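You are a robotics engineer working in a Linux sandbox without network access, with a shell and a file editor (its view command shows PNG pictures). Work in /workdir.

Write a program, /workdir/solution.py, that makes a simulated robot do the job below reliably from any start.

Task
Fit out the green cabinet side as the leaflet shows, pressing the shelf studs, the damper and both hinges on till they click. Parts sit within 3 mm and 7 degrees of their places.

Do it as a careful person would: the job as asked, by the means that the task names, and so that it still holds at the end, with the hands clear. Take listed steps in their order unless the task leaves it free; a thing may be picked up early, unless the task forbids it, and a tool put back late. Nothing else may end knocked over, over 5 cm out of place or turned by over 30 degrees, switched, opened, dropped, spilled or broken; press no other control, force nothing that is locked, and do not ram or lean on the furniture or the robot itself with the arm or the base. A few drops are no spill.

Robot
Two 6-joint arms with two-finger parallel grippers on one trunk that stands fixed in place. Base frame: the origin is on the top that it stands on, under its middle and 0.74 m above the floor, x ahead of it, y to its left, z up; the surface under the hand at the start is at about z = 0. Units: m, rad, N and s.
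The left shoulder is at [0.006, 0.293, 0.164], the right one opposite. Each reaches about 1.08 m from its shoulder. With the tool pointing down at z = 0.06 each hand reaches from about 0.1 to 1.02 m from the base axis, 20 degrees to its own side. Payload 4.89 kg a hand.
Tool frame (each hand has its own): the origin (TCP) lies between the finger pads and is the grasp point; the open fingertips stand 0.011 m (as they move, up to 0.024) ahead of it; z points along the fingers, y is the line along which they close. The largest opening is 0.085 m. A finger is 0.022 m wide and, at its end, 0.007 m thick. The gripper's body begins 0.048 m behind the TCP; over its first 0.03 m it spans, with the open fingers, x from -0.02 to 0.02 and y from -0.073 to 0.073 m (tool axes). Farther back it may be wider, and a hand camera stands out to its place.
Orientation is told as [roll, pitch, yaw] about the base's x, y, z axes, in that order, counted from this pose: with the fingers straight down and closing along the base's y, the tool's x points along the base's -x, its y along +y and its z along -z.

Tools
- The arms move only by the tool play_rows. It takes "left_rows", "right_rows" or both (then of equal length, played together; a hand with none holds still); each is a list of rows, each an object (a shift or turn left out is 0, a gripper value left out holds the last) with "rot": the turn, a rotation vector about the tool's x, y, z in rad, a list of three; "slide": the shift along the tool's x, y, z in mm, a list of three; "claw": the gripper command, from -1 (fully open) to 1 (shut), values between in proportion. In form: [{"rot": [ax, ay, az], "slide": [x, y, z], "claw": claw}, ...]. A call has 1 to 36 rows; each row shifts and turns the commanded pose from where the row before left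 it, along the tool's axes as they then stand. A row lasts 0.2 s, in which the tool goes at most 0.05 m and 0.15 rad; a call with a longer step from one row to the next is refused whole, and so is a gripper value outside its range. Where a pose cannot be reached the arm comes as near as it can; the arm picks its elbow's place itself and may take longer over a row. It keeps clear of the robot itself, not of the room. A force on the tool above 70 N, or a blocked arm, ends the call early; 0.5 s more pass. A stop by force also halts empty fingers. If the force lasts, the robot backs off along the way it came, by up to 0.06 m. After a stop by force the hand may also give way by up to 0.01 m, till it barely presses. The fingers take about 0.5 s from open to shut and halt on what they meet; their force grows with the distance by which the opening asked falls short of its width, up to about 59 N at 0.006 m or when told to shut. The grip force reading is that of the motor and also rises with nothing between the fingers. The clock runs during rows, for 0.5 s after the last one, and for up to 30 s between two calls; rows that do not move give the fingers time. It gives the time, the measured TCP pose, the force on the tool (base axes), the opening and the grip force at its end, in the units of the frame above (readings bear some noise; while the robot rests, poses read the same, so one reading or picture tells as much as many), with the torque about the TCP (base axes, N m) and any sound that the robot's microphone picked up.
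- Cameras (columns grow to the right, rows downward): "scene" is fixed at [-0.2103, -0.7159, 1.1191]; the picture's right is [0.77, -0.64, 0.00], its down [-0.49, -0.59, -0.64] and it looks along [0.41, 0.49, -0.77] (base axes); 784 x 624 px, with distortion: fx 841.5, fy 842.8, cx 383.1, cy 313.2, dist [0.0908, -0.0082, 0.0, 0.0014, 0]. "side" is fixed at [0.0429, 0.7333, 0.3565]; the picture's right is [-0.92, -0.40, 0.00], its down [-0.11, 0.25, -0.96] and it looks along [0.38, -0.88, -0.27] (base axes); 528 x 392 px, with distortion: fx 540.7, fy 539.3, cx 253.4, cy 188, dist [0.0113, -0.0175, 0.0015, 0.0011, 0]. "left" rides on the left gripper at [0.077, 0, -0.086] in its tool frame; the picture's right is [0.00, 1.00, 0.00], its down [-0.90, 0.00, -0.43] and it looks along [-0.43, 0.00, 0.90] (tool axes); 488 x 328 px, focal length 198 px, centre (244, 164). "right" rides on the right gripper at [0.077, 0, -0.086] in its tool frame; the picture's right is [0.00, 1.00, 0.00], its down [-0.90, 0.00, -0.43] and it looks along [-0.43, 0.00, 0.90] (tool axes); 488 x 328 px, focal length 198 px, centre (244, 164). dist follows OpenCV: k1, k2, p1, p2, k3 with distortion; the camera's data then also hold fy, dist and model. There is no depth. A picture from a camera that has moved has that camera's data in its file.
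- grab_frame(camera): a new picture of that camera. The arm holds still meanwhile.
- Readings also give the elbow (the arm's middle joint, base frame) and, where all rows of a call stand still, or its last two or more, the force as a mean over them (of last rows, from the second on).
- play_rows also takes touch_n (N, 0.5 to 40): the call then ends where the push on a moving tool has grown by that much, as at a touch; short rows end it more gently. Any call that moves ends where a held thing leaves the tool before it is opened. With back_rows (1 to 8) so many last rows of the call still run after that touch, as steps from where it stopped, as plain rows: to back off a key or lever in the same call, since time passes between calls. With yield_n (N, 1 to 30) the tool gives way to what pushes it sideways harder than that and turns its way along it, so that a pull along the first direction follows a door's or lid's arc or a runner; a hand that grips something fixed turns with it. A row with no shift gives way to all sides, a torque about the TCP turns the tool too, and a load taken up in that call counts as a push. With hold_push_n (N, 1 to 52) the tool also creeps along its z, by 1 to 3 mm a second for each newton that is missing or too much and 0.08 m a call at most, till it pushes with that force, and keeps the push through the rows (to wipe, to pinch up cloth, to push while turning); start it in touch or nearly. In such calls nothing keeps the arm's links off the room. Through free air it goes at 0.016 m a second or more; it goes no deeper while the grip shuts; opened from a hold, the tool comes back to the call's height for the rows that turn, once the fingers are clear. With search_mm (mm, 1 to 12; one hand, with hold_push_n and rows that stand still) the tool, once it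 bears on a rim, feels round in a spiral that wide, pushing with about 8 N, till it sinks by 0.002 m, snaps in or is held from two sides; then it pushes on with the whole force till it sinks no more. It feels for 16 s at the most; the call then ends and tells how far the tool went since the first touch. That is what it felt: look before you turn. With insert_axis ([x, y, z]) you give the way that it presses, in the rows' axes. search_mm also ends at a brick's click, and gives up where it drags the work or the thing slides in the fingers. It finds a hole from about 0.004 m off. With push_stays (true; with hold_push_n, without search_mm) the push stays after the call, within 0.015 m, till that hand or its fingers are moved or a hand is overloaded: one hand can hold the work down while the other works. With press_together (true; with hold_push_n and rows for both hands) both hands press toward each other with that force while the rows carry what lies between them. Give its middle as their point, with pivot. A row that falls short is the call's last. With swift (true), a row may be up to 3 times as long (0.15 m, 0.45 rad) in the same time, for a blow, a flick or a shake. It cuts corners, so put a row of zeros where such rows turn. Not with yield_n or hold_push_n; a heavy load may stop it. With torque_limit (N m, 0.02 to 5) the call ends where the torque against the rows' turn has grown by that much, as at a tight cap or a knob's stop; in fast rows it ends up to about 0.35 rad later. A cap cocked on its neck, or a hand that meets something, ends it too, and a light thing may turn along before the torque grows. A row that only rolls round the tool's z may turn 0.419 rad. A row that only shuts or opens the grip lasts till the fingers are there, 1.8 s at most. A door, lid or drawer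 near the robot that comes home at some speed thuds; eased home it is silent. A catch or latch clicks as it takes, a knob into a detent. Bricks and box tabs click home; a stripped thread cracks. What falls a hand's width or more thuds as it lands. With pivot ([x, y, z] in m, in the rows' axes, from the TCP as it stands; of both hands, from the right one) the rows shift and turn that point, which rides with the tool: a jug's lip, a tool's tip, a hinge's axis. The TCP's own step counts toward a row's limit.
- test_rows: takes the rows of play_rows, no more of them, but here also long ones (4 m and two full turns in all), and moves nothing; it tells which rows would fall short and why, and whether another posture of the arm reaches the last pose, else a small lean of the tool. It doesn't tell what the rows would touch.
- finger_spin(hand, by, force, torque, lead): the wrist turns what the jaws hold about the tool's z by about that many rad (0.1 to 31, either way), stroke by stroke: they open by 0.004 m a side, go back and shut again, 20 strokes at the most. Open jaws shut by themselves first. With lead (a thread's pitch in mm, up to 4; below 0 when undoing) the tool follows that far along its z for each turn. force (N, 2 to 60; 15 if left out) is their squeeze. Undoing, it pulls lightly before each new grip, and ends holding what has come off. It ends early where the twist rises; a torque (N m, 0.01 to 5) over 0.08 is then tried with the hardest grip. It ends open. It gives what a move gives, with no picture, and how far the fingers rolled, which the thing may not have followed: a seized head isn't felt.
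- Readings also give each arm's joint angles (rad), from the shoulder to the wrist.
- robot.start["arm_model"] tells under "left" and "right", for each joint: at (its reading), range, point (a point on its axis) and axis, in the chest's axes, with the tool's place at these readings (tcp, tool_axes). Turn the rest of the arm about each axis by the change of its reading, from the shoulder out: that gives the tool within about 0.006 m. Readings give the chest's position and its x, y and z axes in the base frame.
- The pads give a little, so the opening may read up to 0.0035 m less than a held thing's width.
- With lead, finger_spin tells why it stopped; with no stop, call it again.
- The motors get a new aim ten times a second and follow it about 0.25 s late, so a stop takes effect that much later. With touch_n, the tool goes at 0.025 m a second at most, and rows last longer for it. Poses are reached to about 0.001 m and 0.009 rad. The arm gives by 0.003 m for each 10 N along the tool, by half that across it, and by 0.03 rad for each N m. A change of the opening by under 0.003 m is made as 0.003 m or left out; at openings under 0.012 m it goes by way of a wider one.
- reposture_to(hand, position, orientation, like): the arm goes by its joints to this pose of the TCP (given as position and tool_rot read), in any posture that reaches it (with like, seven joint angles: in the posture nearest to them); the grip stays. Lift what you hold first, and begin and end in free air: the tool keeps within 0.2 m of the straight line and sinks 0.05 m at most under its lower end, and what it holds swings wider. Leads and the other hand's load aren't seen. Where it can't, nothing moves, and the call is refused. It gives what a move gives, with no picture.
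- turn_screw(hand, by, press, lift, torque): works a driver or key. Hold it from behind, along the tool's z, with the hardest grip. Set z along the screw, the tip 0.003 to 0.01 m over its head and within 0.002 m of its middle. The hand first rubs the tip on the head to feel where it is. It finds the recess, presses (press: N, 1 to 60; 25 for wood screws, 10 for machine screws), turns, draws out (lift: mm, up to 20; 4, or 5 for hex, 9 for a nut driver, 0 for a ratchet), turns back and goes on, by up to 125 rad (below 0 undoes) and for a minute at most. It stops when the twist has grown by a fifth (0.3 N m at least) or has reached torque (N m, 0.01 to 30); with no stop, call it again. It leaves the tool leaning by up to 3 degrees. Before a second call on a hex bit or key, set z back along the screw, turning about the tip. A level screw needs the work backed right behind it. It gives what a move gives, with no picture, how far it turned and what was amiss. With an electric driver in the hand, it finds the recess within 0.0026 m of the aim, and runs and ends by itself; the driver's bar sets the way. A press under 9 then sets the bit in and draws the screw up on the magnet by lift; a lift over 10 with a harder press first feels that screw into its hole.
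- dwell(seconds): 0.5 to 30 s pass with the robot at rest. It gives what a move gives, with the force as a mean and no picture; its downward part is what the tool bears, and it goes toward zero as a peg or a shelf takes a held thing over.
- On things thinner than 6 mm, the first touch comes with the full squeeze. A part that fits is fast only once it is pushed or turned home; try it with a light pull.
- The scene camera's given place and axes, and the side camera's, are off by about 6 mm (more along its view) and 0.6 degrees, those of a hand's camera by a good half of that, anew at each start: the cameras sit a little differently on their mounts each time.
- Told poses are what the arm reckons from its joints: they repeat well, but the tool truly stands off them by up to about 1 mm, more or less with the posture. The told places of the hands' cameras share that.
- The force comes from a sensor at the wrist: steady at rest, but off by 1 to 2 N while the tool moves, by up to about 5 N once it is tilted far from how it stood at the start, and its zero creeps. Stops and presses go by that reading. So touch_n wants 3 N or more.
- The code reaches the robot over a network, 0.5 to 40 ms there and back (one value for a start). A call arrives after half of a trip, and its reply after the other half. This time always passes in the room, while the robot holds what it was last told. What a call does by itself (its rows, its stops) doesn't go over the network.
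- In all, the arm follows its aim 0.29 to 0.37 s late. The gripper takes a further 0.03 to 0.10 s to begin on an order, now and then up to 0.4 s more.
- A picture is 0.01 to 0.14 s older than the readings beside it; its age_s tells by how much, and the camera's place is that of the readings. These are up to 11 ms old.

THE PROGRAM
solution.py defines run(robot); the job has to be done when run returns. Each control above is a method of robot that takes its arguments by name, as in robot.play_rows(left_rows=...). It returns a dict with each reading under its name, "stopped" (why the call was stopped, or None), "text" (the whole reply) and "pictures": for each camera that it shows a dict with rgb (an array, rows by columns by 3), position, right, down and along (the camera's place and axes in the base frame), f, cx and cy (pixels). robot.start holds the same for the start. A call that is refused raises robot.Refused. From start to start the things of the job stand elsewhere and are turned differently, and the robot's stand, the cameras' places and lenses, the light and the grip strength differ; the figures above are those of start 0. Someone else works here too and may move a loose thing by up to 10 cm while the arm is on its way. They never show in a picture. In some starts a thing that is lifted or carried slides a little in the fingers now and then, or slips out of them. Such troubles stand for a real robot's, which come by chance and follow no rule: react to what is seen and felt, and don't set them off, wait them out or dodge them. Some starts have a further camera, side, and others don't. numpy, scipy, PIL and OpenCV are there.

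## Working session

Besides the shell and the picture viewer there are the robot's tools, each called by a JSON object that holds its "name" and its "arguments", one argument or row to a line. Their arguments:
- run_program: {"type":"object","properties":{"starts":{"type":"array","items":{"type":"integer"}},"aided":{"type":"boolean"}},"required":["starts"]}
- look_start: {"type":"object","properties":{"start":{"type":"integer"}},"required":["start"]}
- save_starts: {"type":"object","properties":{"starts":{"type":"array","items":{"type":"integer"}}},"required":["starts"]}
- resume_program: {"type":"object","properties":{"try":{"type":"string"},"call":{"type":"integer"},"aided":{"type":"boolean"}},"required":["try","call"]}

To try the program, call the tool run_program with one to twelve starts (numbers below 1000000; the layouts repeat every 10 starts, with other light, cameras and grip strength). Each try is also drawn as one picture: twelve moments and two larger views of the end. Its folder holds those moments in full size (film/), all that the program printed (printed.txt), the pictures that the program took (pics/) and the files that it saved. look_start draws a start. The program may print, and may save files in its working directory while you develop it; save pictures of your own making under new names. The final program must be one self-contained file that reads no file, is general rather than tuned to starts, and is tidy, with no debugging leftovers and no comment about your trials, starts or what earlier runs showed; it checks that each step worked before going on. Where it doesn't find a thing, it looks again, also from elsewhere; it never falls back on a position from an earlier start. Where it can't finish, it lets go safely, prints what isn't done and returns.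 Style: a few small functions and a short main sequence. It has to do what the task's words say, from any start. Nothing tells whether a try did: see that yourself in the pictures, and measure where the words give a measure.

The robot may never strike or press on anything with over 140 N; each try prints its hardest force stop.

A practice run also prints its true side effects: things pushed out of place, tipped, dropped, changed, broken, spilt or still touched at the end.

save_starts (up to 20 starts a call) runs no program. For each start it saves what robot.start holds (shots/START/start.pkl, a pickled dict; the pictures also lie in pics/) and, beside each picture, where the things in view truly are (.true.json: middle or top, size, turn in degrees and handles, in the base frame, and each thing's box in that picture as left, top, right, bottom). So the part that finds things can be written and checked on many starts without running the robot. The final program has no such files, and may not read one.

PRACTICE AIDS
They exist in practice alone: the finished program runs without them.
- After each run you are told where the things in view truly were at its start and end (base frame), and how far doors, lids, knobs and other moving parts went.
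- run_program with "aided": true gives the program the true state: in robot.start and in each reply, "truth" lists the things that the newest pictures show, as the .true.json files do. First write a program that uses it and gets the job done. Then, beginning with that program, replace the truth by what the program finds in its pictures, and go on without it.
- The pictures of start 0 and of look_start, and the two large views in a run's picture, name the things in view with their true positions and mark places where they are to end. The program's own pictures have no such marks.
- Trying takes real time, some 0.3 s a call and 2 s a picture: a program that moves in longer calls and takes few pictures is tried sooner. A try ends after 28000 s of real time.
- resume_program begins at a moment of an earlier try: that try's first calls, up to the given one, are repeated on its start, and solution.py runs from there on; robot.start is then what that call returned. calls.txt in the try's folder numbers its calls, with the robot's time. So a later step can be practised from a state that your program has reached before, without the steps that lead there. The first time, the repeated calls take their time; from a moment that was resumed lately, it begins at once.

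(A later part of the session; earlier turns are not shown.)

```bash
cd /workdir; cat dev/p6_job.py
```

```text
# ---------------------------------------------------------------- the bench

@dataclass
class Part:
    kind: Kind
    board: str
    seat: np.ndarray
    place: np.ndarray
    state: str = 'waiting'      # then 'loose', 'set' and 'done'

    def __str__(self):
        return f'the {self.kind.name} from the {self.board} board'


class Bench:
    """The two arms and what is known of the things before them."""

    def __init__(self, robot):
        self.arms = {side: Arm(robot, side) for side in ('left', 'right')}
        self.parts = [Part(kind, side, pose(*seat), pose(*place)) for kind, side, seat, place in LEAFLET]
        self.boards = {}
        self.busy = self.arms['left']
        self.failed_grasps = []

    def other(self, arm):
        return self.arms['right' if arm.side == 'left' else 'left']

    def missing(self):
        return [part for part in self.parts if part.state != 'done']

    def stock(self, side, without=None):
        return sum((part.kind.shape.at(part.seat) for part in self.parts
                    if part.board == side and part.state == 'waiting' and part is not without), Shape())

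    def slabs(self):
        return sum((BOARDS[side].at(T) for side, T in self.boards.items()), PANEL.at(self.busy.panel))

    def scene(self, without):
        """All that is known to stand on the table, but for one part."""
        things = [self.stock(side, without).at(T) for side, T in self.boards.items()]
        things += [RIDGE.at(self.boards[part.board] @ part.seat) for part in self.parts if part.kind is HINGE]
        things += [part.kind.shape.at(self.busy.panel @ part.place) for part in self.parts if part.state == 'done']
        return sum(things, TABLE + self.slabs())

    def strain(self, arm, tool):
        """How awkward a tool pose is for an arm."""
        room = min(arm.room(T, self.other(arm)) for T in (tool, at_least(tool, CARRY)))
        across = arm.sign * (tool - arm.panel)[1, 3] < 0
        return 10 * max(0, 20 - room) + 50 * across + 10 * abs(yaw_of(upright(tool)))

    def go(self, arm, *goals, opening=None):
        """Move an arm, after taking the other one out of its way."""
        other, goal = self.other(arm), goals[-1]
        if norm(goal[:2, 3] - other.foot) < 400 and goal[1, 3] * other.sign > 130:
            other.park(behind=True)
        elif not other.swung_back:
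            other.park()
        self.busy = arm
        arm.travel(*goals, opening=opening)


# ---------------------------------------------------------------- looking

def find_panel(bench, arm):
    for x, y, yaw in ((400, -50, 0), (330, -50, 0), (380, 80, 0), (380, -180, 0), (400, 0, 1.2)):
        bench.go(arm, pose(x, y, 230, yaw, 0.25) @ DOWN, opening=85)
        panel = match_holes(arm.look())
        if panel is not None:
            return panel
    raise Trouble('the cabinet side was not found')


def calibrate(bench, arm, panel):
    views = []
    for stand in ((-50, 0, 150), (-95, 0, 130, 1.2), (-85, 60 * arm.sign, 100), (-95, 0, 130, -1.2),
                  (-70, 60 * arm.sign, 130, 0, 0, -0.4 * arm.sign), (-60, 0, 110, 0, 0.4)):
        bench.go(arm, panel @ pose(z=-PANEL_TOP) @ pose(*stand) @ DOWN, opening=85)
        views.append(arm.look())
    arm.correction, arm.panel = solve_mount(views, panel)
    note('cal', arm.side, arm.correction, arm.panel)


def find_board(bench, side):
    arm = bench.arms[side]
    beside = apply(arm.panel, (-120, 305 * arm.sign, 0))[:2]
    for centre in beside + [(0, 0), (0, 100), (0, -100), (50, 0)]:
        bench.go(arm, pose(*centre + (100, 0), 280, 1.5 * arm.sign, 0.1) @ DOWN, opening=85)
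        found = match_board(arm.look(), BOARDS[side], bench.stock(side), centre)
        note('board', side, found.pose, found.score)
        if found.score > 0.45:
            bench.boards[side] = found.pose
            return
    raise Trouble(f'the {side} board was not found')


def survey(bench):
    for arm in bench.arms.values():
        arm.move(at_least(arm.tool, 330))
    panel = find_panel(bench, bench.arms['left'])
    for side, arm in bench.arms.items():
        calibrate(bench, arm, panel)
        find_board(bench, side)


def look_over(bench, centre, height, offsets):
    """Pictures of a spot from several sides, by the hand that gets there best."""
    options = []
    for yaw, back in grid((0, 1, -1, 2, -2), (0, 45)):
        spots = apply(pose(*centre, 0, yaw) @ pose(back), offsets)
        stands = [pose(min(x, FARTHEST), y, height, yaw) @ DOWN for x, y, _ in spots]
        options += [(back + max(bench.strain(arm, T) for T in stands), arm, stands) for arm in bench.arms.values()]
    _, arm, stands = min(options, key=lambda option: option[0])
    views = []
    for stand in stands:
        with suppress(OutOfReach):
            bench.go(arm, stand, opening=85)
        views.append(arm.look())
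    return views


def search(bench, part):
    """The pose of a loose part: look under the hand that had it, then all over the table."""
    here, known = bench.busy.tool[:2, 3], (bench.slabs(), bench.scene(part))
    spots = apply(bench.busy.panel, grid((-40, -200), (-300, -100, 100, 300), [0]))[:, :2]
    found = Match(pose())
    for centre in [here] + sorted(spots, key=lambda spot: norm(spot - here)):
        views = look_over(bench, centre, 165, [(0, -40, 0), (0, 40, 0)])
        for guess in loose_guesses(part.kind, centre, views, *known):
            note('guess', guess.pose, guess.score, guess.evidence)
            if guess.score > 0.42:
                middle = apply(guess.pose, part.kind.shape.middle)[:2]
                views = look_over(bench, middle, CARRY, [(5, -50, 0), (40, 0, 0), (5, 50, 0)])
                found = max(found, match_loose(part.kind, guess.pose, views, *known), key=lambda match: match.score)
                note('found', found.pose, found.score, found.evidence)
                if found.score > 0.58:
                    return found.pose
    if found.score < 0.45:
        raise Trouble('it was not found')
    return found.pose


def check_seat(bench, arm, part, guess):
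    """The pose of a waiting part, from close by; finds its board anew if that has been moved."""
    view, side, before = arm.look(), part.board, bench.boards[part.board]
    board = fit(BOARDS[side] + bench.stock(side), before, [view], FLAT, reach=6)
    if board.score < 0.42:
        find_board(bench, side)
        raise Trouble('its board has been moved')
    bench.boards[side] = board.pose
    cover = (BOARDS[side] + bench.stock(side, part)).at(board.pose)
    freedom = [0.5, 0.5, 0, 0, 0, 0 if part.kind.round else 0.02]
    found = fit(part.kind.shape, board.pose @ inv(before) @ guess, [view], freedom, cover, 1.5)
    note('seat', inv(before) @ board.pose, board.score, inv(board.pose @ inv(before) @ guess) @ found.pose, found.score)
    return found.pose


def check_pose(arm, kind, guess, cover):
    """The pose of a part that is just ahead of the fingers."""
    found = fit(kind.shape, guess, [arm.look()], TIGHT, cover)
    note('check', inv(guess) @ found.pose, found.score)
    if found.score < 0.35:
        raise Trouble('it has moved')
    return found.pose


def check_hold(arm, kind, margin=0.15):
    """Reckon with a slide in the fingers if the picture shows one; round parts are too small for that."""
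    if kind.round:
        return
    view, guess = arm.look(), arm.tool @ inv(arm.hold.tool)
    unmoved, found = fit(kind.shape, guess, [view], TIGHT), match_held(view, kind, guess, arm.tool)
    note('held', inv(guess) @ found.pose, found.score, unmoved.score, arm.hold.tool)
    if found.score > max(0.4, unmoved.score + margin):
        arm.hold = Hold(inv(found.pose) @ arm.tool, arm.hold.width)


# ---------------------------------------------------------------- handling

def ways_to_hold(kind):
    """Each hold with its rank, and with each spin that leaves the part as it is."""
    spins = [pose(yaw=yaw) for yaw in np.arange(0, 2 * np.pi, np.pi / 12)] if kind.round else [pose()]
    return [(rank // 2, spin, hold) for rank, hold in enumerate(kind.holds) for spin in spins]


def crowding(hold, tool, others):
    return 30 * max(0, 4.5 - finger_shape(hold.width + SLACK).at(tool).gap(others))


def wrung(arm, tool):
    """Held level, the left wrist ends before its camera is on top, the right one before it is below."""
    return 500 * (arm.sign * tool[2, 0] > 0.5)


def choose_grasp(bench, part, where):
    """The arm, the part's pose as it is taken, and the hold."""
    scene, options = bench.scene(part), []
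    for lie in [where] + [where @ END_FOR_END] * (part.kind is DOWEL):
        for rank, spin, hold in ways_to_hold(part.kind):
            tool = lie @ spin @ hold.tool
            lean = norm(lean_of(tool))
            if lean < 1.2:
                cost = (8 * rank + (400 if part.kind.round else 150) * lean - 50 * hold.from_above + 30 * hold.makeshift
                        + crowding(hold, raised(tool, 3.5), scene)
                        + 150 * sum(apart(tool, failed) < 5 for failed in bench.failed_grasps))
                options += [(cost + bench.strain(arm, tool) + wrung(arm, hold.tool), arm, lie @ spin, hold)
                            for arm in bench.arms.values()]
    if not options:
        raise Trouble('it lies so that it cannot be gripped')
    note('grasp', *[(o[0], o[1].side, o[3].tool) for o in [min(options, key=lambda option: option[0])]])
    return min(options, key=lambda option: option[0])[1:]


def pick(bench, part):
    waiting = part.state == 'waiting'
    where = bench.boards[part.board] @ part.seat if waiting else search(bench, part)
    arm, where, hold = choose_grasp(bench, part, where)
    bench.go(arm, at_least(where @ hold.tool @ pose(z=-35), 75), opening=50)
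    where = check_seat(bench, arm, part, where) if waiting else check_pose(arm, part.kind, where, bench.slabs())
    part.state = 'loose'
    bench.failed_grasps.append(where @ hold.tool)
    arm.grip(where, hold)
    bench.failed_grasps.clear()
    arm.move(at_least(arm.tool, CARRY))
    if hold.makeshift:
        raise Trouble('it lay in a corner and has to be put down in the open first')
    return arm


def hand_over(bench, giver, kind):
    """Pass a part that was taken from below or from the side to the other hand, which takes it from above."""
    taker, options = bench.other(giver), []
    meeting = pose(350, -100, 280, np.radians(35 - 90 * giver.sign)) @ pose(pitch=-np.pi / 2)
    fingers = finger_shape(giver.opening)
    for offer in (meeting @ pose(z=19, yaw=quarter * np.pi / 2) @ DOWN for quarter in range(4)):
        for rank, spin, hold in ways_to_hold(kind):
            tool = offer @ inv(giver.hold.tool) @ spin @ hold.tool
            if hold.from_above:
                cost = (8 * rank + 1000 * min(tool[2, 2], tool[:3, 2] @ offer[:3, 2])
                        + crowding(hold, tool, fingers.at(offer)) - 40 * tool[:3, 0] @ offer[:3, 2]
                        + sum(wrung(arm, T) + 5 * arm.polar(T)[3] ** 2 for arm, T in ((giver, offer), (taker, tool))))
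                options.append((cost, offer, spin, hold))
    _, offer, spin, hold = min(options, key=lambda option: option[0])
    note('hand over', _, giver.side, giver.polar(offer)[3], hold.tool)
    bench.go(giver, upright(offer @ pose(z=-200)), offer @ pose(z=-70), offer)
    check_hold(giver, kind)
    where = giver.tool @ inv(giver.hold.tool) @ spin
    near = where @ hold.tool @ pose(z=-35)
    taker.travel(upright(pose(*200 * offer[:3, 2]) @ near), near @ pose(z=-45), near, opening=50)
    where = check_pose(taker, kind, where, fingers.at(giver.tool))
    taker.move(where @ hold.tool @ pose(z=-18), hold.width + SLACK)
    taker.grip(where, hold)
    giver.release()
    part_hands(bench)
    return taker


def part_hands(bench):
    """Draw back any hand that is held level, and point it down again."""
    level = [arm for arm in bench.arms.values() if norm(lean_of(arm.tool)) > 1.2]
    for arm in sorted(level, key=lambda arm: arm.hold is not None):
        arm.move(arm.tool @ pose(z=-70))
    for arm in level:
        arm.swing(upright(arm.tool @ pose(z=-130)))


def work_in(arm, kind, home):
    """Lower the held part into its holes; tells whether it went in."""
    def short_by(height):
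        return not arm.clicked and (arm.tool - home)[2, 3] > height

    arm.settle(raised(home, kind.depth + 6), 0.45)
    arm.feel(raised(arm.tool, -kind.depth - 7))
    note('touch', arm.tool - home)
    for force, progress in ((10, 1.5), (17, 2.5), (24, 5)):
        if force == 10 or short_by(2.2 if kind.clicks else 0.5):
            arm.push(force)
        if short_by(kind.depth - progress):
            note('push', arm.tool - home)
            arm.push(force + 5, search_mm=5)
            note('searched', arm.tool - home, arm.read('wrist_force'), arm.reply['stopped'])
    note('pushed', arm.tool - home, arm.read('wrist_force'))
    return not short_by(kind.depth - 4)


def insert(bench, arm, part):
    place = arm.panel @ part.place
    bench.go(arm, at_least(place @ arm.hold.tool, CARRY))
    arm.clicked = False
    for margin in (0.15, 0.05, 0.05):
        check_hold(arm, part.kind, margin)
        if work_in(arm, part.kind, place @ arm.hold.tool):
            arm.release()
            part.state = 'set'
            return arm.ease_off()
        arm.ease_off()
    raise Trouble('it would not go into its holes')


def press(arm, part):
    """Press a part home with the shut fingertips, harder step by step."""
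    kind = part.kind
    home = min((arm.panel @ part.place @ pose(z=kind.top + fingertip(0), yaw=turn) @ DOWN for turn in (0, np.pi)),
               key=lambda T: apart(T, arm.tool))
    arm.move(raised(home, 22), 0)
    arm.settle(raised(home, 12), 0.8)
    if not arm.feel(raised(arm.tool, -18)):
        part.state = 'loose'
        raise Trouble('it was not under the fingertips')
    touched = arm.tool
    for force in (16, 25, 34, 43, 50, 52):
        arm.push(force)
        height = (arm.tool - home)[2, 3]
        note('press', force, arm.tool - home, arm.read('wrist_force'), arm.reply['stopped'])
        if arm.clicked if kind.clicks else height < 0.2:
            break
    if kind is DOWEL:
        arm.drag(touched, min(force, 25))    # the arm gives sideways under load, and a dowel leans along with it
        note('press', force, arm.tool - home, arm.read('wrist_force'), touched - home)
    arm.ease_off()
    if height > 2.5:
        part.state = 'loose'
    if height > 2 or kind.clicks and not arm.clicked:
        raise Trouble('it did not go home')


def check_place(bench, part):
    """See that a part sits in its place."""
    arm = bench.busy
    place = arm.panel @ part.place
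    bench.go(arm, at_least(place @ DOWN, 96), opening=60)
    freedom = [1, 1, 1, 0.03, 0.03, 0 if part.kind.round else 0.03]
    found = fit(part.kind.shape, place, [arm.look()], freedom, PANEL.at(arm.panel))
    note('seated', inv(place) @ found.pose, found.score)
    if found.score < 0.4 or apart(place, found.pose) > 3.5:
        part.state = 'loose'
        raise Trouble(f'{part} does not sit in its place')
    part.state = 'done'


def mount(bench, part):
    note('=====', str(part), part.state)
    if part.state != 'set':
        arm = pick(bench, part)
        if not arm.hold.from_above:
            arm = hand_over(bench, arm, part.kind)
        insert(bench, arm, part)
    if not bench.busy.clicked:
        press(bench.busy, part)
    check_place(bench, part)


def inspect(bench):
    """Look at the parts once more, as handling a later one may have disturbed them; hinges hide their plates."""
    for part in bench.parts:
        if part.kind is not PLATE:
            check_place(bench, part)


def let_go(bench):
    """Set down what is held and lift the hands off the work."""
    part_hands(bench)
    for arm in bench.arms.values():
        if arm.hold:
            bench.go(arm, at_least(arm.panel @ pose(-40, -40) @ DOWN, CARRY))
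            arm.feel(raised(arm.tool, 20 - arm.tool[2, 3]))
            arm.release()
        arm.move(at_least(arm.tool, CARRY))


def persist(bench, tries, step, *arguments):
    """Do a step; after a mishap, let go and begin it anew. Tells whether it worked."""
    for _ in range(tries):
        try:
            step(bench, *arguments)
            return True
        except Trouble as trouble:
            print(step.__name__, *arguments, '-', trouble)
            note('TROUBLE', trouble)
            if step is not let_go:
                persist(bench, 2, let_go)
    return False


def stand_clear(bench):
    bench.busy.park()
    bench.other(bench.busy).park()


def run(robot):
    bench = Bench(robot)
    if persist(bench, 3, survey):
        for _ in range(3):
            mounted = all(persist(bench, 10, mount, part) for part in bench.missing())
            if not mounted or persist(bench, 1, inspect):
                break
    persist(bench, 2, stand_clear)
    print('Not mounted: ' + ', '.join(map(str, bench.missing())) if bench.missing() else 'All parts are mounted.')
```

```bash
cd /workdir; cat dev/p1_geom.py dev/p5_arm.py dev/tail.py
```

```text
"""Fit out the green cabinet side: dowels, shelf studs, damper, hinge plates, hinges.

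The hand cameras are calibrated on the panel's holes. Boards and parts are found by fitting
their edges to the pictures. Lengths are in mm and angles in rad; poses are 4 x 4 matrices.
"""
from contextlib import suppress
from dataclasses import dataclass

import cv2
import numpy as np
from numpy.linalg import det, inv, norm
from scipy.optimize import least_squares
from scipy.spatial.transform import Rotation


# ---------------------------------------------------------------- geometry

def pose(x=0.0, y=0.0, z=0.0, yaw=0.0, pitch=0.0, roll=0.0):
    T = np.eye(4)
    T[:3, :3] = Rotation.from_euler('xyz', [roll, pitch, yaw]).as_matrix()
    T[:3, 3] = x, y, z
    return T


def twist(v):
    """The pose made of a shift v[:3] and a rotation vector v[3:]."""
    T = np.eye(4)
    T[:3, :3] = Rotation.from_rotvec(v[3:6]).as_matrix()
    T[:3, 3] = v[:3]
    return T


def apply(T, points):
    return np.asarray(points, float) @ T[:3, :3].T + T[:3, 3]


def turn_of(T):
    return Rotation.from_matrix(T[:3, :3]).as_rotvec()


def yaw_of(T):
    """The heading of a pose, told by its y axis."""
    return np.arctan2(-T[0, 1], T[1, 1])


def lean_of(tool):
    """The rotation vector that tips a tool from straight down to where it points."""
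    axis = np.cross([0, 0, -1], tool[:3, 2])
    return axis / (norm(axis) + 1e-12) * np.arctan2(norm(axis), -tool[2, 2])


def upright(tool):
    return twist(np.r_[tool[:3, 3], -lean_of(tool)]) @ twist(np.r_[0, 0, 0, turn_of(tool)])


def wrap(angle):
    return (angle + np.pi) % (2 * np.pi) - np.pi


def raised(T, dz):
    return pose(z=dz) @ T


def at_least(T, z):
    return raised(T, max(0, z - T[2, 3]))


def apart(A, B):
    """About how far the points of a small thing move between two poses."""
    return norm((A - B)[:3] * [25, 25, 25, 1])


def grid(*ranges):
    return np.array(np.meshgrid(*ranges), float).reshape(len(ranges), -1).T


DOWN = pose(pitch=np.pi)


class Shape:
    """Convex solids, each a set of planes, and samples along their edges.

    A sample holds a point, the edge's direction and the normals of the two faces that meet there.
    """

    def __init__(self, solids=(), edges=np.zeros((0, 4, 3))):
        self.solids, self.edges = list(solids), edges

    def __add__(self, other):
        return Shape(self.solids + other.solids, np.concatenate([self.edges, other.edges]))

    def at(self, T):
        edges = self.edges @ T[:3, :3].T
        edges[:, 0] += T[:3, 3]
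        return Shape([planes @ inv(T) for planes in self.solids], edges)

    @property
    def points(self):
        return self.edges[:, 0]

    @property
    def middle(self):
        return (self.points.min(0) + self.points.max(0)) / 2

    def distance(self, points):
        """About how far the nearest of these points lies outside."""
        return min((points @ planes[:, :3].T + planes[:, 3]).max(-1).min() for planes in self.solids)

    def gap(self, other):
        return min(self.distance(other.points), other.distance(self.points))

    def hides(self, points, eye):
        hidden = np.zeros(len(points), bool)
        for planes in self.solids:
            height = points @ planes[:, :3].T + planes[:, 3] + 0.05
            rate = (eye - points) @ planes[:, :3].T + 1e-9
            cut = -height / rate
            hidden |= np.where(rate < 0, cut, 0).max(1) < np.where(rate > 0, cut, 1).min(1)
        return hidden


def prism(outline, low, high, spacing=2.0):
    """An upright solid over a convex, counter-clockwise outline."""
    up = np.array([0.0, 0.0, 1.0])
    corners = np.c_[outline, np.zeros(len(outline))]
    sides = np.roll(corners, -1, 0) - corners
    normals = np.cross(sides, up) / norm(sides, axis=1)[:, None]
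    edges = []
    for corner, side, normal, before in zip(corners, sides, normals, np.roll(normals, 1, 0)):
        for z, run, other in ((low, side, -up), (high, side, up), (low, (high - low) * up, before)):
            count = max(1, round(norm(run) / spacing))
            edges += [(corner + z * up + run * (i + 0.5) / count, run / norm(run), normal, other)
                      for i in range(count)]
    walls = np.c_[normals, -(normals * corners).sum(1)]
    return Shape([np.vstack([walls, [0, 0, 1, -high], [0, 0, -1, low]])], np.array(edges))


def box(x0, x1, y0, y1, low, high, spacing=2.0):
    return prism([(x0, y0), (x1, y0), (x1, y1), (x0, y1)], low, high, spacing)


def rod(x, y, radius, low, high):
    angles = np.linspace(0, 2 * np.pi, 32 if radius > 10 else 16, endpoint=False)
    return prism(np.c_[x + radius * np.cos(angles), y + radius * np.sin(angles)], low, high)


def rim(shape, facing=1):
    """Only the edges round a shape's upper or lower face: a screw head, a hollow."""
    return Shape([], shape.edges[shape.edges[:, 3, 2] * facing > 0.5])


# ---------------------------------------------------------------- arms

WRIST_OFFSET = 133.0    # of the hand from the plane of its arm
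CARRY = 100.0           # height of the TCP at which a held part clears the others


class Arm:
    def __init__(self, robot, side):
        self.robot, self.side, self.sign = robot, side, 1 if side == 'left' else -1
        self.reply = robot.start
        self.foot = 1000 * np.array(robot.start['arm_model'][side]['point'][0][:2])
        self.correction = np.eye(4)     # of the camera's seat
        self.panel = None               # the panel's pose as this arm reckons it
        self.hold = None                # how it holds a part, while it does
        self.clicked = False

    def read(self, name):
        return np.array(self.reply[f'{self.side}_{name}'], float)

    @property
    def tool(self):
        return pose(*1000 * self.read('position'), *self.read('tool_rot')[::-1]) @ DOWN

    @property
    def opening(self):
        return 1000 * float(self.read('gripper_width'))

    @property
    def swung_back(self):
        return self.sign * self.polar(self.tool)[1] > 2.3

    def look(self):
        picture = self.robot.grab_frame(camera=self.side)['pictures'][self.side]
        return View(picture, self.correction, finger_shape(self.opening).at(self.tool))

    def play(self, rows, **options):
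        """Play rows; tells whether they ran to their end."""
        try:
            self.reply = self.robot.play_rows(**{f'{self.side}_rows': rows}, **options)
        except self.robot.Refused as refusal:
            raise Trouble(f'a move was refused: {refusal}')
        self.clicked |= 'snap' in str(self.reply.get('heard'))
        if self.hold and (self.opening < self.hold.width - 3.5 or 'left the tool' in str(self.reply['stopped'])):
            self.hold = None
            raise Trouble('it slipped out of the fingers')
        return not self.reply['stopped']

    def rows_along(self, path):
        steps = [inv(a) @ b for a, b in zip([self.tool] + path, path)]
        return [{'slide': step[:3, 3].tolist(), 'rot': turn_of(step).tolist()} for step in steps]

    def line(self, goal, step):
        start = self.tool
        shift, turn = goal[:3, 3] - start[:3, 3], turn_of(inv(start) @ goal)
        count = int(max(norm(shift) / step, norm(turn) / 0.14)) + 1
        return [pose(*shift * t) @ start @ twist(np.r_[0, 0, 0, turn * t])
                for t in np.arange(1, count + 1) / count]

    def polar(self, T):
        """A tool pose as distance from the arm's foot, heading of the arm, height, wrist turn, lean."""
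        x, y = T[:2, 3] - self.foot
        distance = max(np.hypot(x, y), WRIST_OFFSET)
        heading = np.arctan2(y, x) + self.sign * np.arcsin(WRIST_OFFSET / distance)
        return np.r_[distance, heading, T[2, 3], wrap(yaw_of(upright(T)) - heading), lean_of(T)]

    def unpolar(self, v):
        bearing = v[1] - self.sign * np.arcsin(WRIST_OFFSET / v[0])
        x, y = self.foot + v[0] * np.array([np.cos(bearing), np.sin(bearing)])
        return twist(np.r_[x, y, v[2], v[4:]]) @ pose(yaw=v[3] + v[1]) @ DOWN

    def arc(self, start, goal):
        """A path round the arm's foot that keeps the wrist in its range and stays short of the leaflet."""
        a, b, count, pace = self.polar(start), self.polar(goal), 1, 28 if self.hold else 48
        while True:
            path = [self.unpolar(v) for v in np.linspace(a, b, count + 1)]
            for T, limit in zip(path, np.linspace(start[0, 3], goal[0, 3], count + 1)):
                T[0, 3] = min(T[0, 3], max(limit, self.foot[0] + 320))
            steps = [inv(p) @ q for p, q in zip(path, path[1:])]
            excess = max(max(norm(step[:3, 3]) / pace, norm(turn_of(step)) / 0.145) for step in steps)
            if excess <= 1:
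                return path[1:]
            count = int(count * excess) + 1

    def follow(self, path, opening=None):
        rows = self.rows_along(path) + [{}]
        if opening is not None:
            rows[0]['claw'] = 1 - opening / 42.5
        for first in range(0, len(rows), 36):
            if not self.play(rows[first:first + 36]):
                raise Trouble(f"the {self.side} arm was {self.reply['stopped']}")
        if norm((self.tool - path[-1])[:3, 3]) > 25:
            raise OutOfReach(f'the {self.side} arm fell short')

    def move(self, goal, opening=None):
        self.follow(self.line(goal, 12), opening)

    def swing(self, *goals, opening=None):
        self.follow(sum(map(self.arc, (self.tool,) + goals, goals), []), opening)

    def settle(self, goal, within):
        """Go to a pose and take out what the joints' play leaves over."""
        for _ in range(5):
            step = inv(self.tool) @ goal
            miss, turn = (goal - self.tool)[:3, 3], turn_of(step)
            askew = norm(turn) > 0.009
            if norm(miss * [1, 1, 0.4]) < within and not askew or norm(self.read('wrist_force')) > 12:
                return
            gain = 1 if norm(miss) > 1.5 else 0.7
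            self.move(self.tool @ twist(np.r_[gain * step[:3, 3], turn * askew]))

    def feel(self, goal):
        """Creep toward a pose; tells whether something was touched on the way."""
        path = self.line(goal, max(3, norm((goal - self.tool)[:3, 3]) / 34))
        return not self.play(self.rows_along(path), touch_n=7)

    def push(self, force, **options):
        """Push straight down, giving way sideways unless other options are given."""
        if norm(lean_of(self.tool)) > 0.05:
            options['insert_axis'] = (-self.tool[2, :3]).tolist()
        if 'search_mm' not in options:
            options['yield_n'] = 1
        self.play([{}] * 6, hold_push_n=force, **options)

    def drag(self, goal, force):
        """Shift sideways to over a pose, pushing all the while."""
        for _ in range(3):
            shift = (goal - self.tool)[:2, 3] @ self.tool[:2, :3]
            if norm(shift) > 0.5:
                self.play([{'slide': (shift / 2).tolist()}] * 2 + [{}], hold_push_n=force)

    def ease_off(self):
        self.play([{'slide': (15 * self.tool[2, :3]).tolist()}] * 3)

    def grip(self, where, hold):
        """Close the fingers on a part that stands at a pose."""
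        goal = where @ hold.tool
        self.open_to(hold.width + SLACK)
        if not self.feel(goal @ pose(z=-18)):
            self.settle(goal @ pose(z=-18), 0.8)
            if self.feel(goal):
                self.move(self.tool @ pose(z=-1))
        if apart(self.tool, goal) > 4.5:
            raise Trouble('something was in the way of the fingers')
        self.open_to(0)
        if abs(self.opening - hold.width) > 3:
            self.release()
            raise Trouble('the fingers missed it')
        x, _, z = (inv(goal) @ self.tool)[:3, 3]
        self.hold = Hold(hold.tool @ pose(x, 0, z), hold.width)

    def open_to(self, opening):
        self.play([{'claw': max(-1, 1 - opening / 42.5)}])

    def release(self):
        self.hold = None
        self.open_to(self.opening + SLACK + 2)

    def room(self, T, other):
        """How much room this arm has with its tool at T, from itself, the other arm's foot and the trunk."""
        distance, heading, height, turn = self.polar(T @ pose(z=-242))[:4]
        shoulder = self.foot + 138 * self.sign * np.array([np.sin(heading), -np.cos(heading)])
        hand = apply(T, [(85, 0, -90), (-55, 0, -105), (0, 45, -50), (0, -45, -50)])
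        posts = np.array([self.foot, other.foot, shoulder, (0, 0)])
        stretch = np.hypot(np.sqrt(distance ** 2 - WRIST_OFFSET ** 2) - 100, height - 164)
        return min(distance - 225, 805 - stretch, 200 * (3.05 - abs(turn)), hand[:, 2].min() - 35,
                   norm(hand[:, None, :2] - posts, axis=2).min() - 95)

    def park(self, behind=False):
        """Stand aside, or swing right back to let the other arm work near this one's foot."""
        aside, between, back = (self.unpolar(np.r_[distance, self.sign * heading, 300, np.zeros(4)])
                                for distance, heading in ((340, 1.0), (340, 2.6), (500, 2.8)))
        if apart(self.tool, back if behind else aside) < 30:
            return
        if self.swung_back:
            self.swing(*[back] if behind else [between, aside])
        else:
            self.swing(at_least(self.tool, 130), aside, *[between, back] * behind)

    def travel(self, *goals, opening=None):
        """Go to a pose over the things on the table."""
        if self.swung_back:
            self.park()
        over = [at_least(T, CARRY) for T in (self.tool, goals[0]) if T[2, 3] < CARRY - 5]
        self.swing(*over, *goals, opening=opening)




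# ---- development logging
import pickle as _pk, time as _tm
_LOG = []
_STATE = {'n': 0, 'truth': None, 't': 0}
def _fmt(a):
    if isinstance(a, np.ndarray) and a.shape == (4, 4):
        s = str(a[:3, 3].round(1).tolist())
        return s + (' r' + str(np.degrees(turn_of(a)).round(1).tolist()) if a[3, 3] == 1 else '')
    if isinstance(a, (float, np.floating)): return '%.2f' % a
    if isinstance(a, np.ndarray): return str(a.round(2).tolist())
    if isinstance(a, (tuple, list)): return '(' + ' '.join(map(_fmt, a)) + ')'
    return str(a).replace('the force on the tool changed by as much as was asked', 'TOUCH')[:400]
def note(*a):
    print('[%d %.0fs]' % (_STATE['n'], _STATE['t']), *map(_fmt, a), file=open('notes.txt', 'a'))
    _LOG.append(('note', _STATE['n'], [x if isinstance(x, (np.ndarray, str, float, int)) else str(x) for x in a]))
_look = Arm.look
def _logged_look(self):
    v = _look(self)
    _LOG.append(('look', _STATE['n'], self.side, self.tool, self.opening, self.correction, self.panel, _STATE['truth']))
    return v
Arm.look = _logged_look
class _Spy:
    def __init__(s, r): s._r = r; s.start = r.start; s.Refused = r.Refused
    def __getattr__(s, name):
        def call(**k):
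            r = getattr(s._r, name)(**k); _STATE['n'] += 1
            if name == 'grab_frame': _STATE['truth'] = r.get('truth')
            else:
                _STATE['t'] = r.get('time_s', _STATE['t'])
                _LOG.append(('call', _STATE['n'], name, k, r['text']))
                if r.get('heard'): note('heard', r['heard'])
            return r
        return call
_run = run
def run(robot):
    t = _tm.time()
    try: _run(_Spy(robot))
    finally:
        _pk.dump(_LOG, open('log.pkl', 'wb')); print('real', round(_tm.time() - t), 'cpu', round(_tm.process_time()))
```

```bash
cd /workdir; cat dev/p3_see.py dev/p4_find.py; cat dev/x5.py
```

```text
# ---------------------------------------------------------------- pictures

class View:
    """A hand camera's picture with the camera's pose and the fingers that stand in its way."""

    def __init__(self, picture, correction, fingers):
        axes = np.array([picture['right'], picture['down'], picture['along']]).T
        self.told = twist(np.r_[1000 * np.array(picture['position']),
                                Rotation.from_matrix(axes).as_rotvec()])
        self.pose = self.told @ correction
        self.focal, self.centre = picture['f'], np.array([picture['cx'], picture['cy']]) - 0.5
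        self.rgb, self.fingers = np.ascontiguousarray(picture['rgb'], np.uint8), fingers
        red, green, blue = cv2.split(np.log(self.rgb + np.float32(0.25 * self.rgb.mean() + 2)))
        self.tones = cv2.merge([cv2.GaussianBlur(tone, (0, 0), blur) for tone, blur in (
            ((red + green + blue) / 3, 0.6), (2 * (red - green), 0.9), (green - blue, 0.9))])
        dx, dy = (cv2.Scharr(self.tones, cv2.CV_32F, *d, scale=1 / 32) for d in ((1, 0), (0, 1)))
        self.slopes = dx, dy
        self.yellow = self.tones[..., 2] - np.median(self.tones[..., 2])
        xx, yy, xy = (dx * dx).sum(2), (dy * dy).sum(2), (dx * dy).sum(2)
        self.grain = max(2 * float(np.sqrt(np.median(xx + yy))), 0.02)
        self.edginess = cv2.GaussianBlur(
            np.dstack([xx - yy, 2 * xy]) / (xx + yy + 4 * self.grain ** 2)[..., None], (0, 0), 0.8)

    def project(self, points):
        local = apply(inv(self.pose), points)
        return local[..., :2] / np.maximum(local[..., 2:], 1) * self.focal + self.centre

    def ground(self, pixels, z):
        """Where the rays of these pixels meet the level z."""
        rays = np.c_[(pixels - self.centre) / self.focal, np.ones(len(pixels))] @ self.pose[:3, :3].T
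        return self.pose[:3, 3] + rays * (z - self.pose[2, 3]) / np.minimum(rays[:, 2:], -1e-3)

    def shows(self, points, cover=Shape()):
        pixels = self.project(points)
        inside = ((pixels > 3) & (pixels < np.array(self.rgb.shape[1::-1]) - 4)).all(1)
        return inside & ~(self.fingers + cover).hides(points, self.pose[:3, 3])

    def outline(self, shape, cover):
        """The shape's visible edge samples, and the unit normal of each in the picture."""
        points, runs, first, second = shape.edges.transpose(1, 0, 2)
        front = [((self.pose[:3, 3] - points) * normal).sum(1) > 0 for normal in (first, second)]
        sharp = (first * second).sum(1) < 0.8
        keep = np.flatnonzero((front[0] ^ front[1]) | (front[0] & sharp))
        keep = keep[self.shows(points[keep], shape + cover)]
        along = self.project(points[keep] + 0.1 * runs[keep]) - self.project(points[keep])
        return points[keep], along[:, ::-1] * [1, -1] / (norm(along, axis=1)[:, None] + 1e-9)

    def overlook(self, shape):
        """Keep the edges of known things out of later scans."""
        for column, row in np.round(self.project(self.outline(shape, Shape())[0])):
            cv2.circle(self.edginess, (int(column), int(row)), 3, (0, 0), -1)

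    def nearest_edges(self, points, normals, reach):
        """For each sample, the pixel of the likeliest edge across it, and that edge's weight."""
        steps = np.arange(-2.5 * reach - 1, 2.5 * reach + 1.1, 0.5)
        pixels = self.project(points)
        dx, dy = (sample(slope, pixels[:, None] + steps[:, None] * normals[:, None], cv2.INTER_CUBIC)
                  for slope in self.slopes)
        slope = norm(dx * normals[:, :1, None] + dy * normals[:, 1:, None], axis=2)
        left, mid, right = slope[:, :-2], slope[:, 1:-1], slope[:, 2:]
        offset = steps[1:-1] + 0.25 * (right - left) / np.maximum(2 * mid - left - right, 1e-6)
        weight = (mid >= left) * (mid > right) * mid ** 2 / (mid ** 2 + self.grain ** 2)
        best = np.arange(len(points)), np.argmax(
            weight * np.sqrt(mid) * np.exp(-0.5 * (offset / reach) ** 2), 1)
        return pixels + np.clip(offset[best], steps[0], steps[-1])[:, None] * normals, weight[best]


@dataclass
class Match:
    """A pose, the share of the outline that lies on edges there, and the evidence for it in all."""
    pose: np.ndarray
    score: float = 0.0
    evidence: float = -np.inf


def best(matches):
    return max(matches, key=lambda match: match.evidence, default=Match(pose()))


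def distinct(matches, count):
    """The best matches, leaving out those close to a better one."""
    kept = []
    for match in sorted(matches, key=lambda match: -match.evidence):
        if len(kept) < count and all(apart(match.pose, other.pose) > 15 for other in kept):
            kept.append(match)
    return kept


def sample(image, pixels, how=cv2.INTER_LINEAR):
    return cv2.remap(image, pixels.astype(np.float32), None, how)


def scan(view, shape, poses, shifts):
    """Shift each pose to where the shape's outline lies best on the picture's edges."""
    matches = []
    for T in poses:
        points, normals = (values[::3] for values in view.outline(shape.at(T), Shape()))
        if len(points) >= 5:
            moves = view.project(points.mean(0) + shifts) - view.project(points.mean(0))
            doubled = np.c_[normals[:, 0] ** 2 - normals[:, 1] ** 2, 2 * normals[:, 0] * normals[:, 1]]
            found = sample(view.edginess, view.project(points) + moves[:, None])
            scores = found.reshape(len(shifts), -1) @ doubled.ravel() / len(points)
            score = scores.max()
            matches.append(Match(pose(*shifts[scores.argmax()]) @ T, score, score * np.sqrt(len(points))))
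    return matches


def fit(shape, guess, views, freedom, cover=Shape(), reach=3, pivot=None):
    """Move a shape from the guess onto the pictures' edges, looking at first within reach pixels.

    freedom tells how far off the guess may be, along and about the axes of the pivot (else its own).
    """
    pivot, v = guess if pivot is None else pivot, np.zeros(6)

    def moved(v):
        return pivot @ twist(v * freedom) @ inv(pivot) @ guess

    def misses(v):
        return np.concatenate([((view.project(apply(moved(v), own)) - found) * normals).sum(1)
                               for view, own, normals, found, _ in pairs])

    for reach in np.geomspace(reach, 0.7, 5):
        T, pairs = moved(v), []
        for view in views:
            points, normals = view.outline(shape.at(T), cover)
            if len(points) >= 6:
                pairs.append((view, apply(inv(T), points), normals, *view.nearest_edges(points, normals, reach)))
        if not pairs:
            return Match(guess)
        strength, miss = np.concatenate([pair[4] for pair in pairs]), misses(v)
        slope = np.array([(misses(v + 0.01 * step) - miss) / 0.01 for step in np.eye(6)]).T
        for _ in range(4):
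            weighted = slope.T * strength / (1 + (miss / (0.6 * reach)) ** 2)
            step = np.linalg.solve(weighted @ slope + np.eye(6), -weighted @ miss - v)
            v, miss = v + step, miss + slope @ step
    hits, normals = strength * np.exp(-0.5 * (miss / 0.7) ** 2), np.concatenate([pair[2] for pair in pairs])
    # Edges of all directions count alike, so that mere parallel lines don't pass for a long part.
    score = np.sqrt(abs(det(normals.T * hits @ normals)) / (det(normals.T @ normals) + 1))
    return Match(moved(v), score, (score - 0.3) * len(hits))


# ---------------------------------------------------------------- finding things

FLAT = [5, 5, 0, 0, 0, 0.1]                 # freedom of a thing that lies flat
TIGHT = [0.5, 0.5, 0.5, 0.005, 0.005, 0.005]
TILE = grid(*[range(-42, 43, 2)] * 2, [0])  # shifts over which an outline hardly changes
FARTHEST = 440.0                            # that a hand goes to look: the leaflet stands beyond


def dark_spots(view):
    """The middles of small dark spots on an even ground, in pixels."""
    green = view.rgb[..., 1]
    shade = cv2.GaussianBlur(green / (cv2.medianBlur(green.copy(), 31) + 1.0), (0, 0), 0.5)
    count, labels, stats, _ = cv2.connectedComponentsWithStats(np.uint8(shade < 0.65))
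    spots = []
    for label in range(1, count):
        x, y, w, h, area = stats[label]
        if not 2 <= area < 400 or min(x, y, shade.shape[1] - x - w, shade.shape[0] - y - h) < 4:
            continue
        window = np.s_[y - 4:y + h + 4, x - 4:x + w + 4]
        spot = cv2.dilate(np.uint8(labels[window] == label), np.ones((5, 5), np.uint8))
        ring = shade[window][cv2.dilate(spot, np.ones((3, 3), np.uint8)) > spot]
        if ring.min() > 0.78 * np.median(ring) and ring.max() < 1.25 * np.median(ring):
            m = cv2.moments(spot * np.clip(0.92 - shade[window] / np.median(ring), 1e-6, 0.6))
            spots.append((x - 4 + m['m10'] / m['m00'], y - 4 + m['m01'] / m['m00']))
    return np.array(spots).reshape(-1, 2)


def match_holes(view):
    """The panel's pose, if the picture shows most of its hole pattern."""
    spots = view.ground(dark_spots(view), PANEL_TOP) @ [1, 1j, 0]
    holes, best = HOLES @ [1, 1j, 0], (5.0, None)
    spans = spots[:, None] - spots
    for a, b in zip(*np.nonzero(np.triu(abs(holes[:, None] - holes)) > 120)):
        for i, j in zip(*np.nonzero(abs(abs(spans / (holes[a] - holes[b])) - 1) < 0.06)):
            turn = spans[i, j] / (holes[a] - holes[b])
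            origin = spots[i] - turn * holes[a]
            misses = abs((origin + turn * holes)[:, None] - spots).min(1)
            hits = np.exp(-0.5 * (misses / 2) ** 2).sum()
            if hits > best[0] + 1e-6:
                best = hits, pose(origin.real, origin.imag, PANEL_TOP, np.angle(turn))
    return best[1]


def solve_mount(views, panel):
    """The camera's true seat on the hand and the panel's pose, from the holes in several views."""
    spots = [dark_spots(view) for view in views]
    v = np.zeros(10)

    def holes_in(view, v):
        view.pose = view.told @ twist(v)
        return view.project(apply(panel @ pose(*v[6:]), HOLES))

    for limit in (9, 4, 1.5):
        pairs = []
        for view, found in zip(views, spots):
            view.pose = view.told @ twist(v)
            places = apply(panel @ pose(*v[6:]), HOLES)
            misses = norm(view.ground(found, places[0, 2])[:, None] - places, axis=2)
            near = misses.min(1) < limit
            pairs.append((view, misses.argmin(1)[near], found[near]))
        result = least_squares(
            lambda v: np.concatenate([(holes_in(view, v)[which] - found).ravel()
                                      for view, which, found in pairs] + [0.5 * v[8:9]]),
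            v, x_scale='jac', loss='soft_l1', f_scale=0.4)
        v = result.x
    if sum(len(found) >= 3 for _, _, found in pairs) < 4 or np.median(abs(result.fun)) > 0.4:
        raise Trouble('the camera could not be calibrated on the holes')
    return twist(v), panel @ pose(*v[6:])


def match_board(view, board, stock, centre):
    """The likeliest pose of a board with its parts near a point."""
    tiles = grid(range(-160, 161, 80), range(-160, 161, 80), np.arange(0, np.pi, 0.04))
    rough = distinct(scan(view, board, [pose(*centre + (x, y), 0, yaw) for x, y, yaw in tiles], TILE), 12)
    return best(fit(board + stock, match.pose @ pose(yaw=turn), [view], FLAT, reach=reach)
                for match in rough for turn in (0, np.pi) for reach in (3, 7))


def match_held(view, kind, guess, tool):
    """The pose of a part that may have slid or turned between the fingers."""
    pads = tool @ pose(z=18)
    poses = [pads @ pose(pitch=pitch) @ inv(pads) @ guess for pitch in np.linspace(-0.8, 0.8, 33)]
    shifts = grid(range(-5, 6), [0], range(-4, 11)) @ tool[:3, :3].T
    rough = sorted(scan(view, kind.shape, poses, shifts), key=lambda match: match.evidence)[-8:]
    return best(fit(kind.shape, T, [view], [1.5, 0.5, 2, 0, 0.05, 0.005], reach=2, pivot=pads)
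                for T in [guess] + [match.pose for match in rough])


def has_colour(kind, T, view):
    return sample(view.yellow, view.project(apply(T, [[kind.shape.middle]]))).item() > kind.yellow


def fit_loose(kind, guess, views, slabs, scene):
    """Fit a part that lies anyhow, but not where something else is known to be."""
    found = fit(kind.shape, guess, views, kind.play, slabs, 4, pose(*apply(guess, kind.shape.middle)))
    foot, head = apply(found.pose, [(0, 0, 3), (0, 0, 0.8 * kind.top)])
    free = slabs.distance(foot) > 0 and scene.distance(head) > 0
    resting = abs(scene.gap(kind.shape.at(found.pose))) < 5 or found.pose[2, 2] > 0.9
    return found if free and resting and has_colour(kind, found.pose, views[0]) else Match(found.pose)


def on_ground(kind, T, view, slabs):
    """Move a part along its line of sight from half the slabs' height onto them, or down to the table."""
    middle = apply(T, kind.shape.middle)
    sight = view.pose[:3, 3] - middle
    shift = sight * PANEL_TOP / 2 / sight[2]
    on_slab = slabs.distance(np.r_[(middle + shift)[:2], PANEL_TOP / 2]) < 0
    return pose(*shift if on_slab else -shift) @ T


def loose_guesses(kind, centre, views, slabs, scene):
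    """Likely poses of a part that has fallen near a point."""
    poses = []
    for yaw, roll in grid(np.arange(0, 2 * np.pi, np.pi / 20), np.radians(kind.rests)):
        turned = pose(yaw=yaw, roll=roll) @ pose(*-kind.shape.middle)
        lying = raised(turned, PANEL_TOP / 2 - kind.shape.at(turned).points[:, 2].min())
        if not (kind.round and yaw and abs(turned[2, 2]) > 0.9):
            poses += [pose(*centre + tile) @ lying for tile in grid(*[range(-120, 121, 80)] * 2)]
    views[0].overlook(scene)
    rough = [match for match in scan(views[0], kind.shape, poses, TILE)
             if match.pose[0, 3] < FARTHEST + 70 and has_colour(kind, match.pose, views[0])]
    guesses = [on_ground(kind, match.pose, views[0], slabs) for match in distinct(rough, 60)]
    return distinct([fit_loose(kind, T, views, slabs, scene) for T in guesses], 3)


def match_loose(kind, guess, views, slabs, scene):
    """The best fit from near a guess, also with the part turned end for end or rolled over."""
    middle, chance = pose(*kind.shape.middle), np.random.default_rng(0)
    turns = [middle @ pose(yaw=yaw, roll=roll) @ inv(middle)
             for yaw, roll in np.radians(grid((0, 180), 3 * kind.rests + tuple(range(0, 360, 45))))]
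    found = Match(guess)
    for size, starts in ((0.8, 2 * turns), (0.5, 8 * turns[:1]), (0.25, turns)):
        pivot = pose(*apply(found.pose, kind.shape.middle))
        guesses = [pivot @ twist(size * chance.normal(0, kind.play)) @ inv(pivot) @ found.pose @ turn
                   for turn in starts]
        found = best([found] + [fit_loose(kind, T, views, slabs, scene) for T in guesses])
    return found



# harness: opens the fingers once during the carry of some parts
_rng = None
_dropped = set()
_mount, _follow = mount, Arm.follow
_cur = {}
def mount(bench, part):
    global _rng
    if _rng is None:
        _rng = np.random.default_rng(int(bench.busy.robot.start['pictures']['left']['rgb'].sum()))
        _cur['plan'] = set(_rng.choice([4, 5, 6, 7, 8], 3, replace=False)); _cur['shift'] = set(_rng.choice(9, 3, replace=False))
    i = [p is part for p in bench.parts].index(True)
    _cur['drop'] = i in _cur['plan'] and i not in _dropped; _cur['i'] = i
    if i in _cur['shift']:
        _cur['shift'].discard(i); r, a = 100 * _rng.random() ** 1.5 + 5, 6.28 * _rng.random()
        bench.boards[part.board] = bench.boards[part.board] @ pose(r * np.cos(a), r * np.sin(a), 0, _rng.normal() * 0.15 * (_rng.random() < 0.5)); note('SHIFT', r)
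    _mount(bench, part)
def _f(self, path, opening=None):
    if self.hold and _cur.get('drop') and self.tool[2, 3] > 90:
        _cur['drop'] = False; _dropped.add(_cur['i'])
        rows = self.rows_along(path) + [{}, {}]
        at = _rng.integers(0, len(path) - 1)
        rows[at]['claw'] = 1 - (self.hold.width + 4) / 42.5; rows[at + 3]['claw'] = 1
        note('DROP'); self.play(rows[:at + 4] + [{}, {}]); return
    _follow(self, path, opening)
Arm.follow = _f
```

```bash
cd /workdir; ls runs | tail -8; ls runs/020_start81; grep -nE 'SHIFT|DROP|TROUBLE|=====|grasp|board' runs/020_start81/notes.txt | cut -c1-220 | tail -50
```

```text
019_start75
019_start76
020_start80
020_start81
020_start83
020_start85
020_start87
020_start88
calls.txt
film
film.png
log.pkl
notes.txt
pics
printed.txt
solution.py
2:[19 26s] board left [251.3, 267.1, 0.0] r[0.0, 0.0, 7.2] 0.77
4:[34 55s] board right [240.1, -368.8, 0.0] r[0.0, 0.0, 3.7] 0.74
5:[34 55s] SHIFT 89.94
6:[34 55s] ===== the dowel from the left board waiting
7:[34 55s] grasp (-32.86 left [0.0, 0.0, 32.0] r[0.0, 180.0, 0.0])
8:[39 71s] board left [251.3, 267.2, 0.0] r[0.0, 0.0, 7.3] 0.76
9:[39 71s] TROUBLE its board has been moved
10:[41 78s] ===== the dowel from the left board waiting
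11:[41 78s] grasp (-48.73 left [0.0, 0.0, 32.0] r[-180.0, 0.0, 0.0])
19:[66 122s] ===== the dowel from the right board waiting
20:[66 122s] grasp (4.58 left [0.0, 0.0, 32.0] r[0.0, 180.0, 0.0])
27:[89 160s] ===== the shelf stud from the right board waiting
28:[89 160s] grasp (5.90 left [0.0, 0.0, 27.0] r[-180.0, 0.0, 0.0])
35:[109 197s] ===== the shelf stud from the left board waiting
36:[109 197s] grasp (-48.75 left [0.0, 0.0, 27.0] r[0.0, 180.0, 0.0])
44:[131 231s] SHIFT 5.08
45:[131 231s] ===== the damper from the right board waiting
46:[131 231s] grasp (-48.52 right [0.0, 0.0, 27.4] r[0.0, 180.0, 0.0])
54:[154 270s] SHIFT 104.77
55:[154 270s] ===== the hinge plate from the right board waiting
56:[154 270s] grasp (412.12 left [21.0, 0.0, 28.9] r[0.0, 180.0, 0.0])
57:[157 286s] TROUBLE the left arm fell short
58:[159 288s] ===== the hinge plate from the right board waiting
59:[159 288s] grasp (412.12 left [21.0, 0.0, 28.9] r[0.0, 180.0, 0.0])
60:[160 289s] TROUBLE the left arm fell short
61:[162 291s] ===== the hinge plate from the right board waiting
62:[162 291s] grasp (412.12 left [21.0, 0.0, 28.9] r[0.0, 180.0, 0.0])
63:[163 292s] TROUBLE the left arm fell short
64:[165 294s] ===== the hinge plate from the right board waiting
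65:[165 294s] grasp (412.12 left [21.0, 0.0, 28.9] r[0.0, 180.0, 0.0])
66:[166 295s] TROUBLE the left arm fell short
67:[168 297s] ===== the hinge plate from the right board waiting
68:[168 297s] grasp (412.12 left [21.0, 0.0, 28.9] r[0.0, 180.0, 0.0])
69:[169 298s] TROUBLE the left arm fell short
70:[171 300s] ===== the hinge plate from the right board waiting
71:[171 300s] grasp (412.12 left [21.0, 0.0, 28.9] r[0.0, 180.0, 0.0])
72:[172 301s] TROUBLE the left arm fell short
73:[174 304s] ===== the hinge plate from the right board waiting
74:[174 304s] grasp (412.12 left [21.0, 0.0, 28.9] r[0.0, 180.0, 0.0])
75:[175 304s] TROUBLE the left arm fell short
76:[177 306s] ===== the hinge plate from the right board waiting
77:[177 306s] grasp (412.12 left [21.0, 0.0, 28.9] r[0.0, 180.0, 0.0])
78:[178 308s] TROUBLE the left arm fell short
79:[180 310s] ===== the hinge plate from the right board waiting
80:[180 310s] grasp (412.12 left [21.0, 0.0, 28.9] r[0.0, 180.0, 0.0])
81:[181 310s] TROUBLE the left arm fell short
82:[183 312s] ===== the hinge plate from the right board waiting
83:[183 312s] grasp (412.12 left [21.0, 0.0, 28.9] r[0.0, 180.0, 0.0])
84:[184 314s] TROUBLE the left arm fell short
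```

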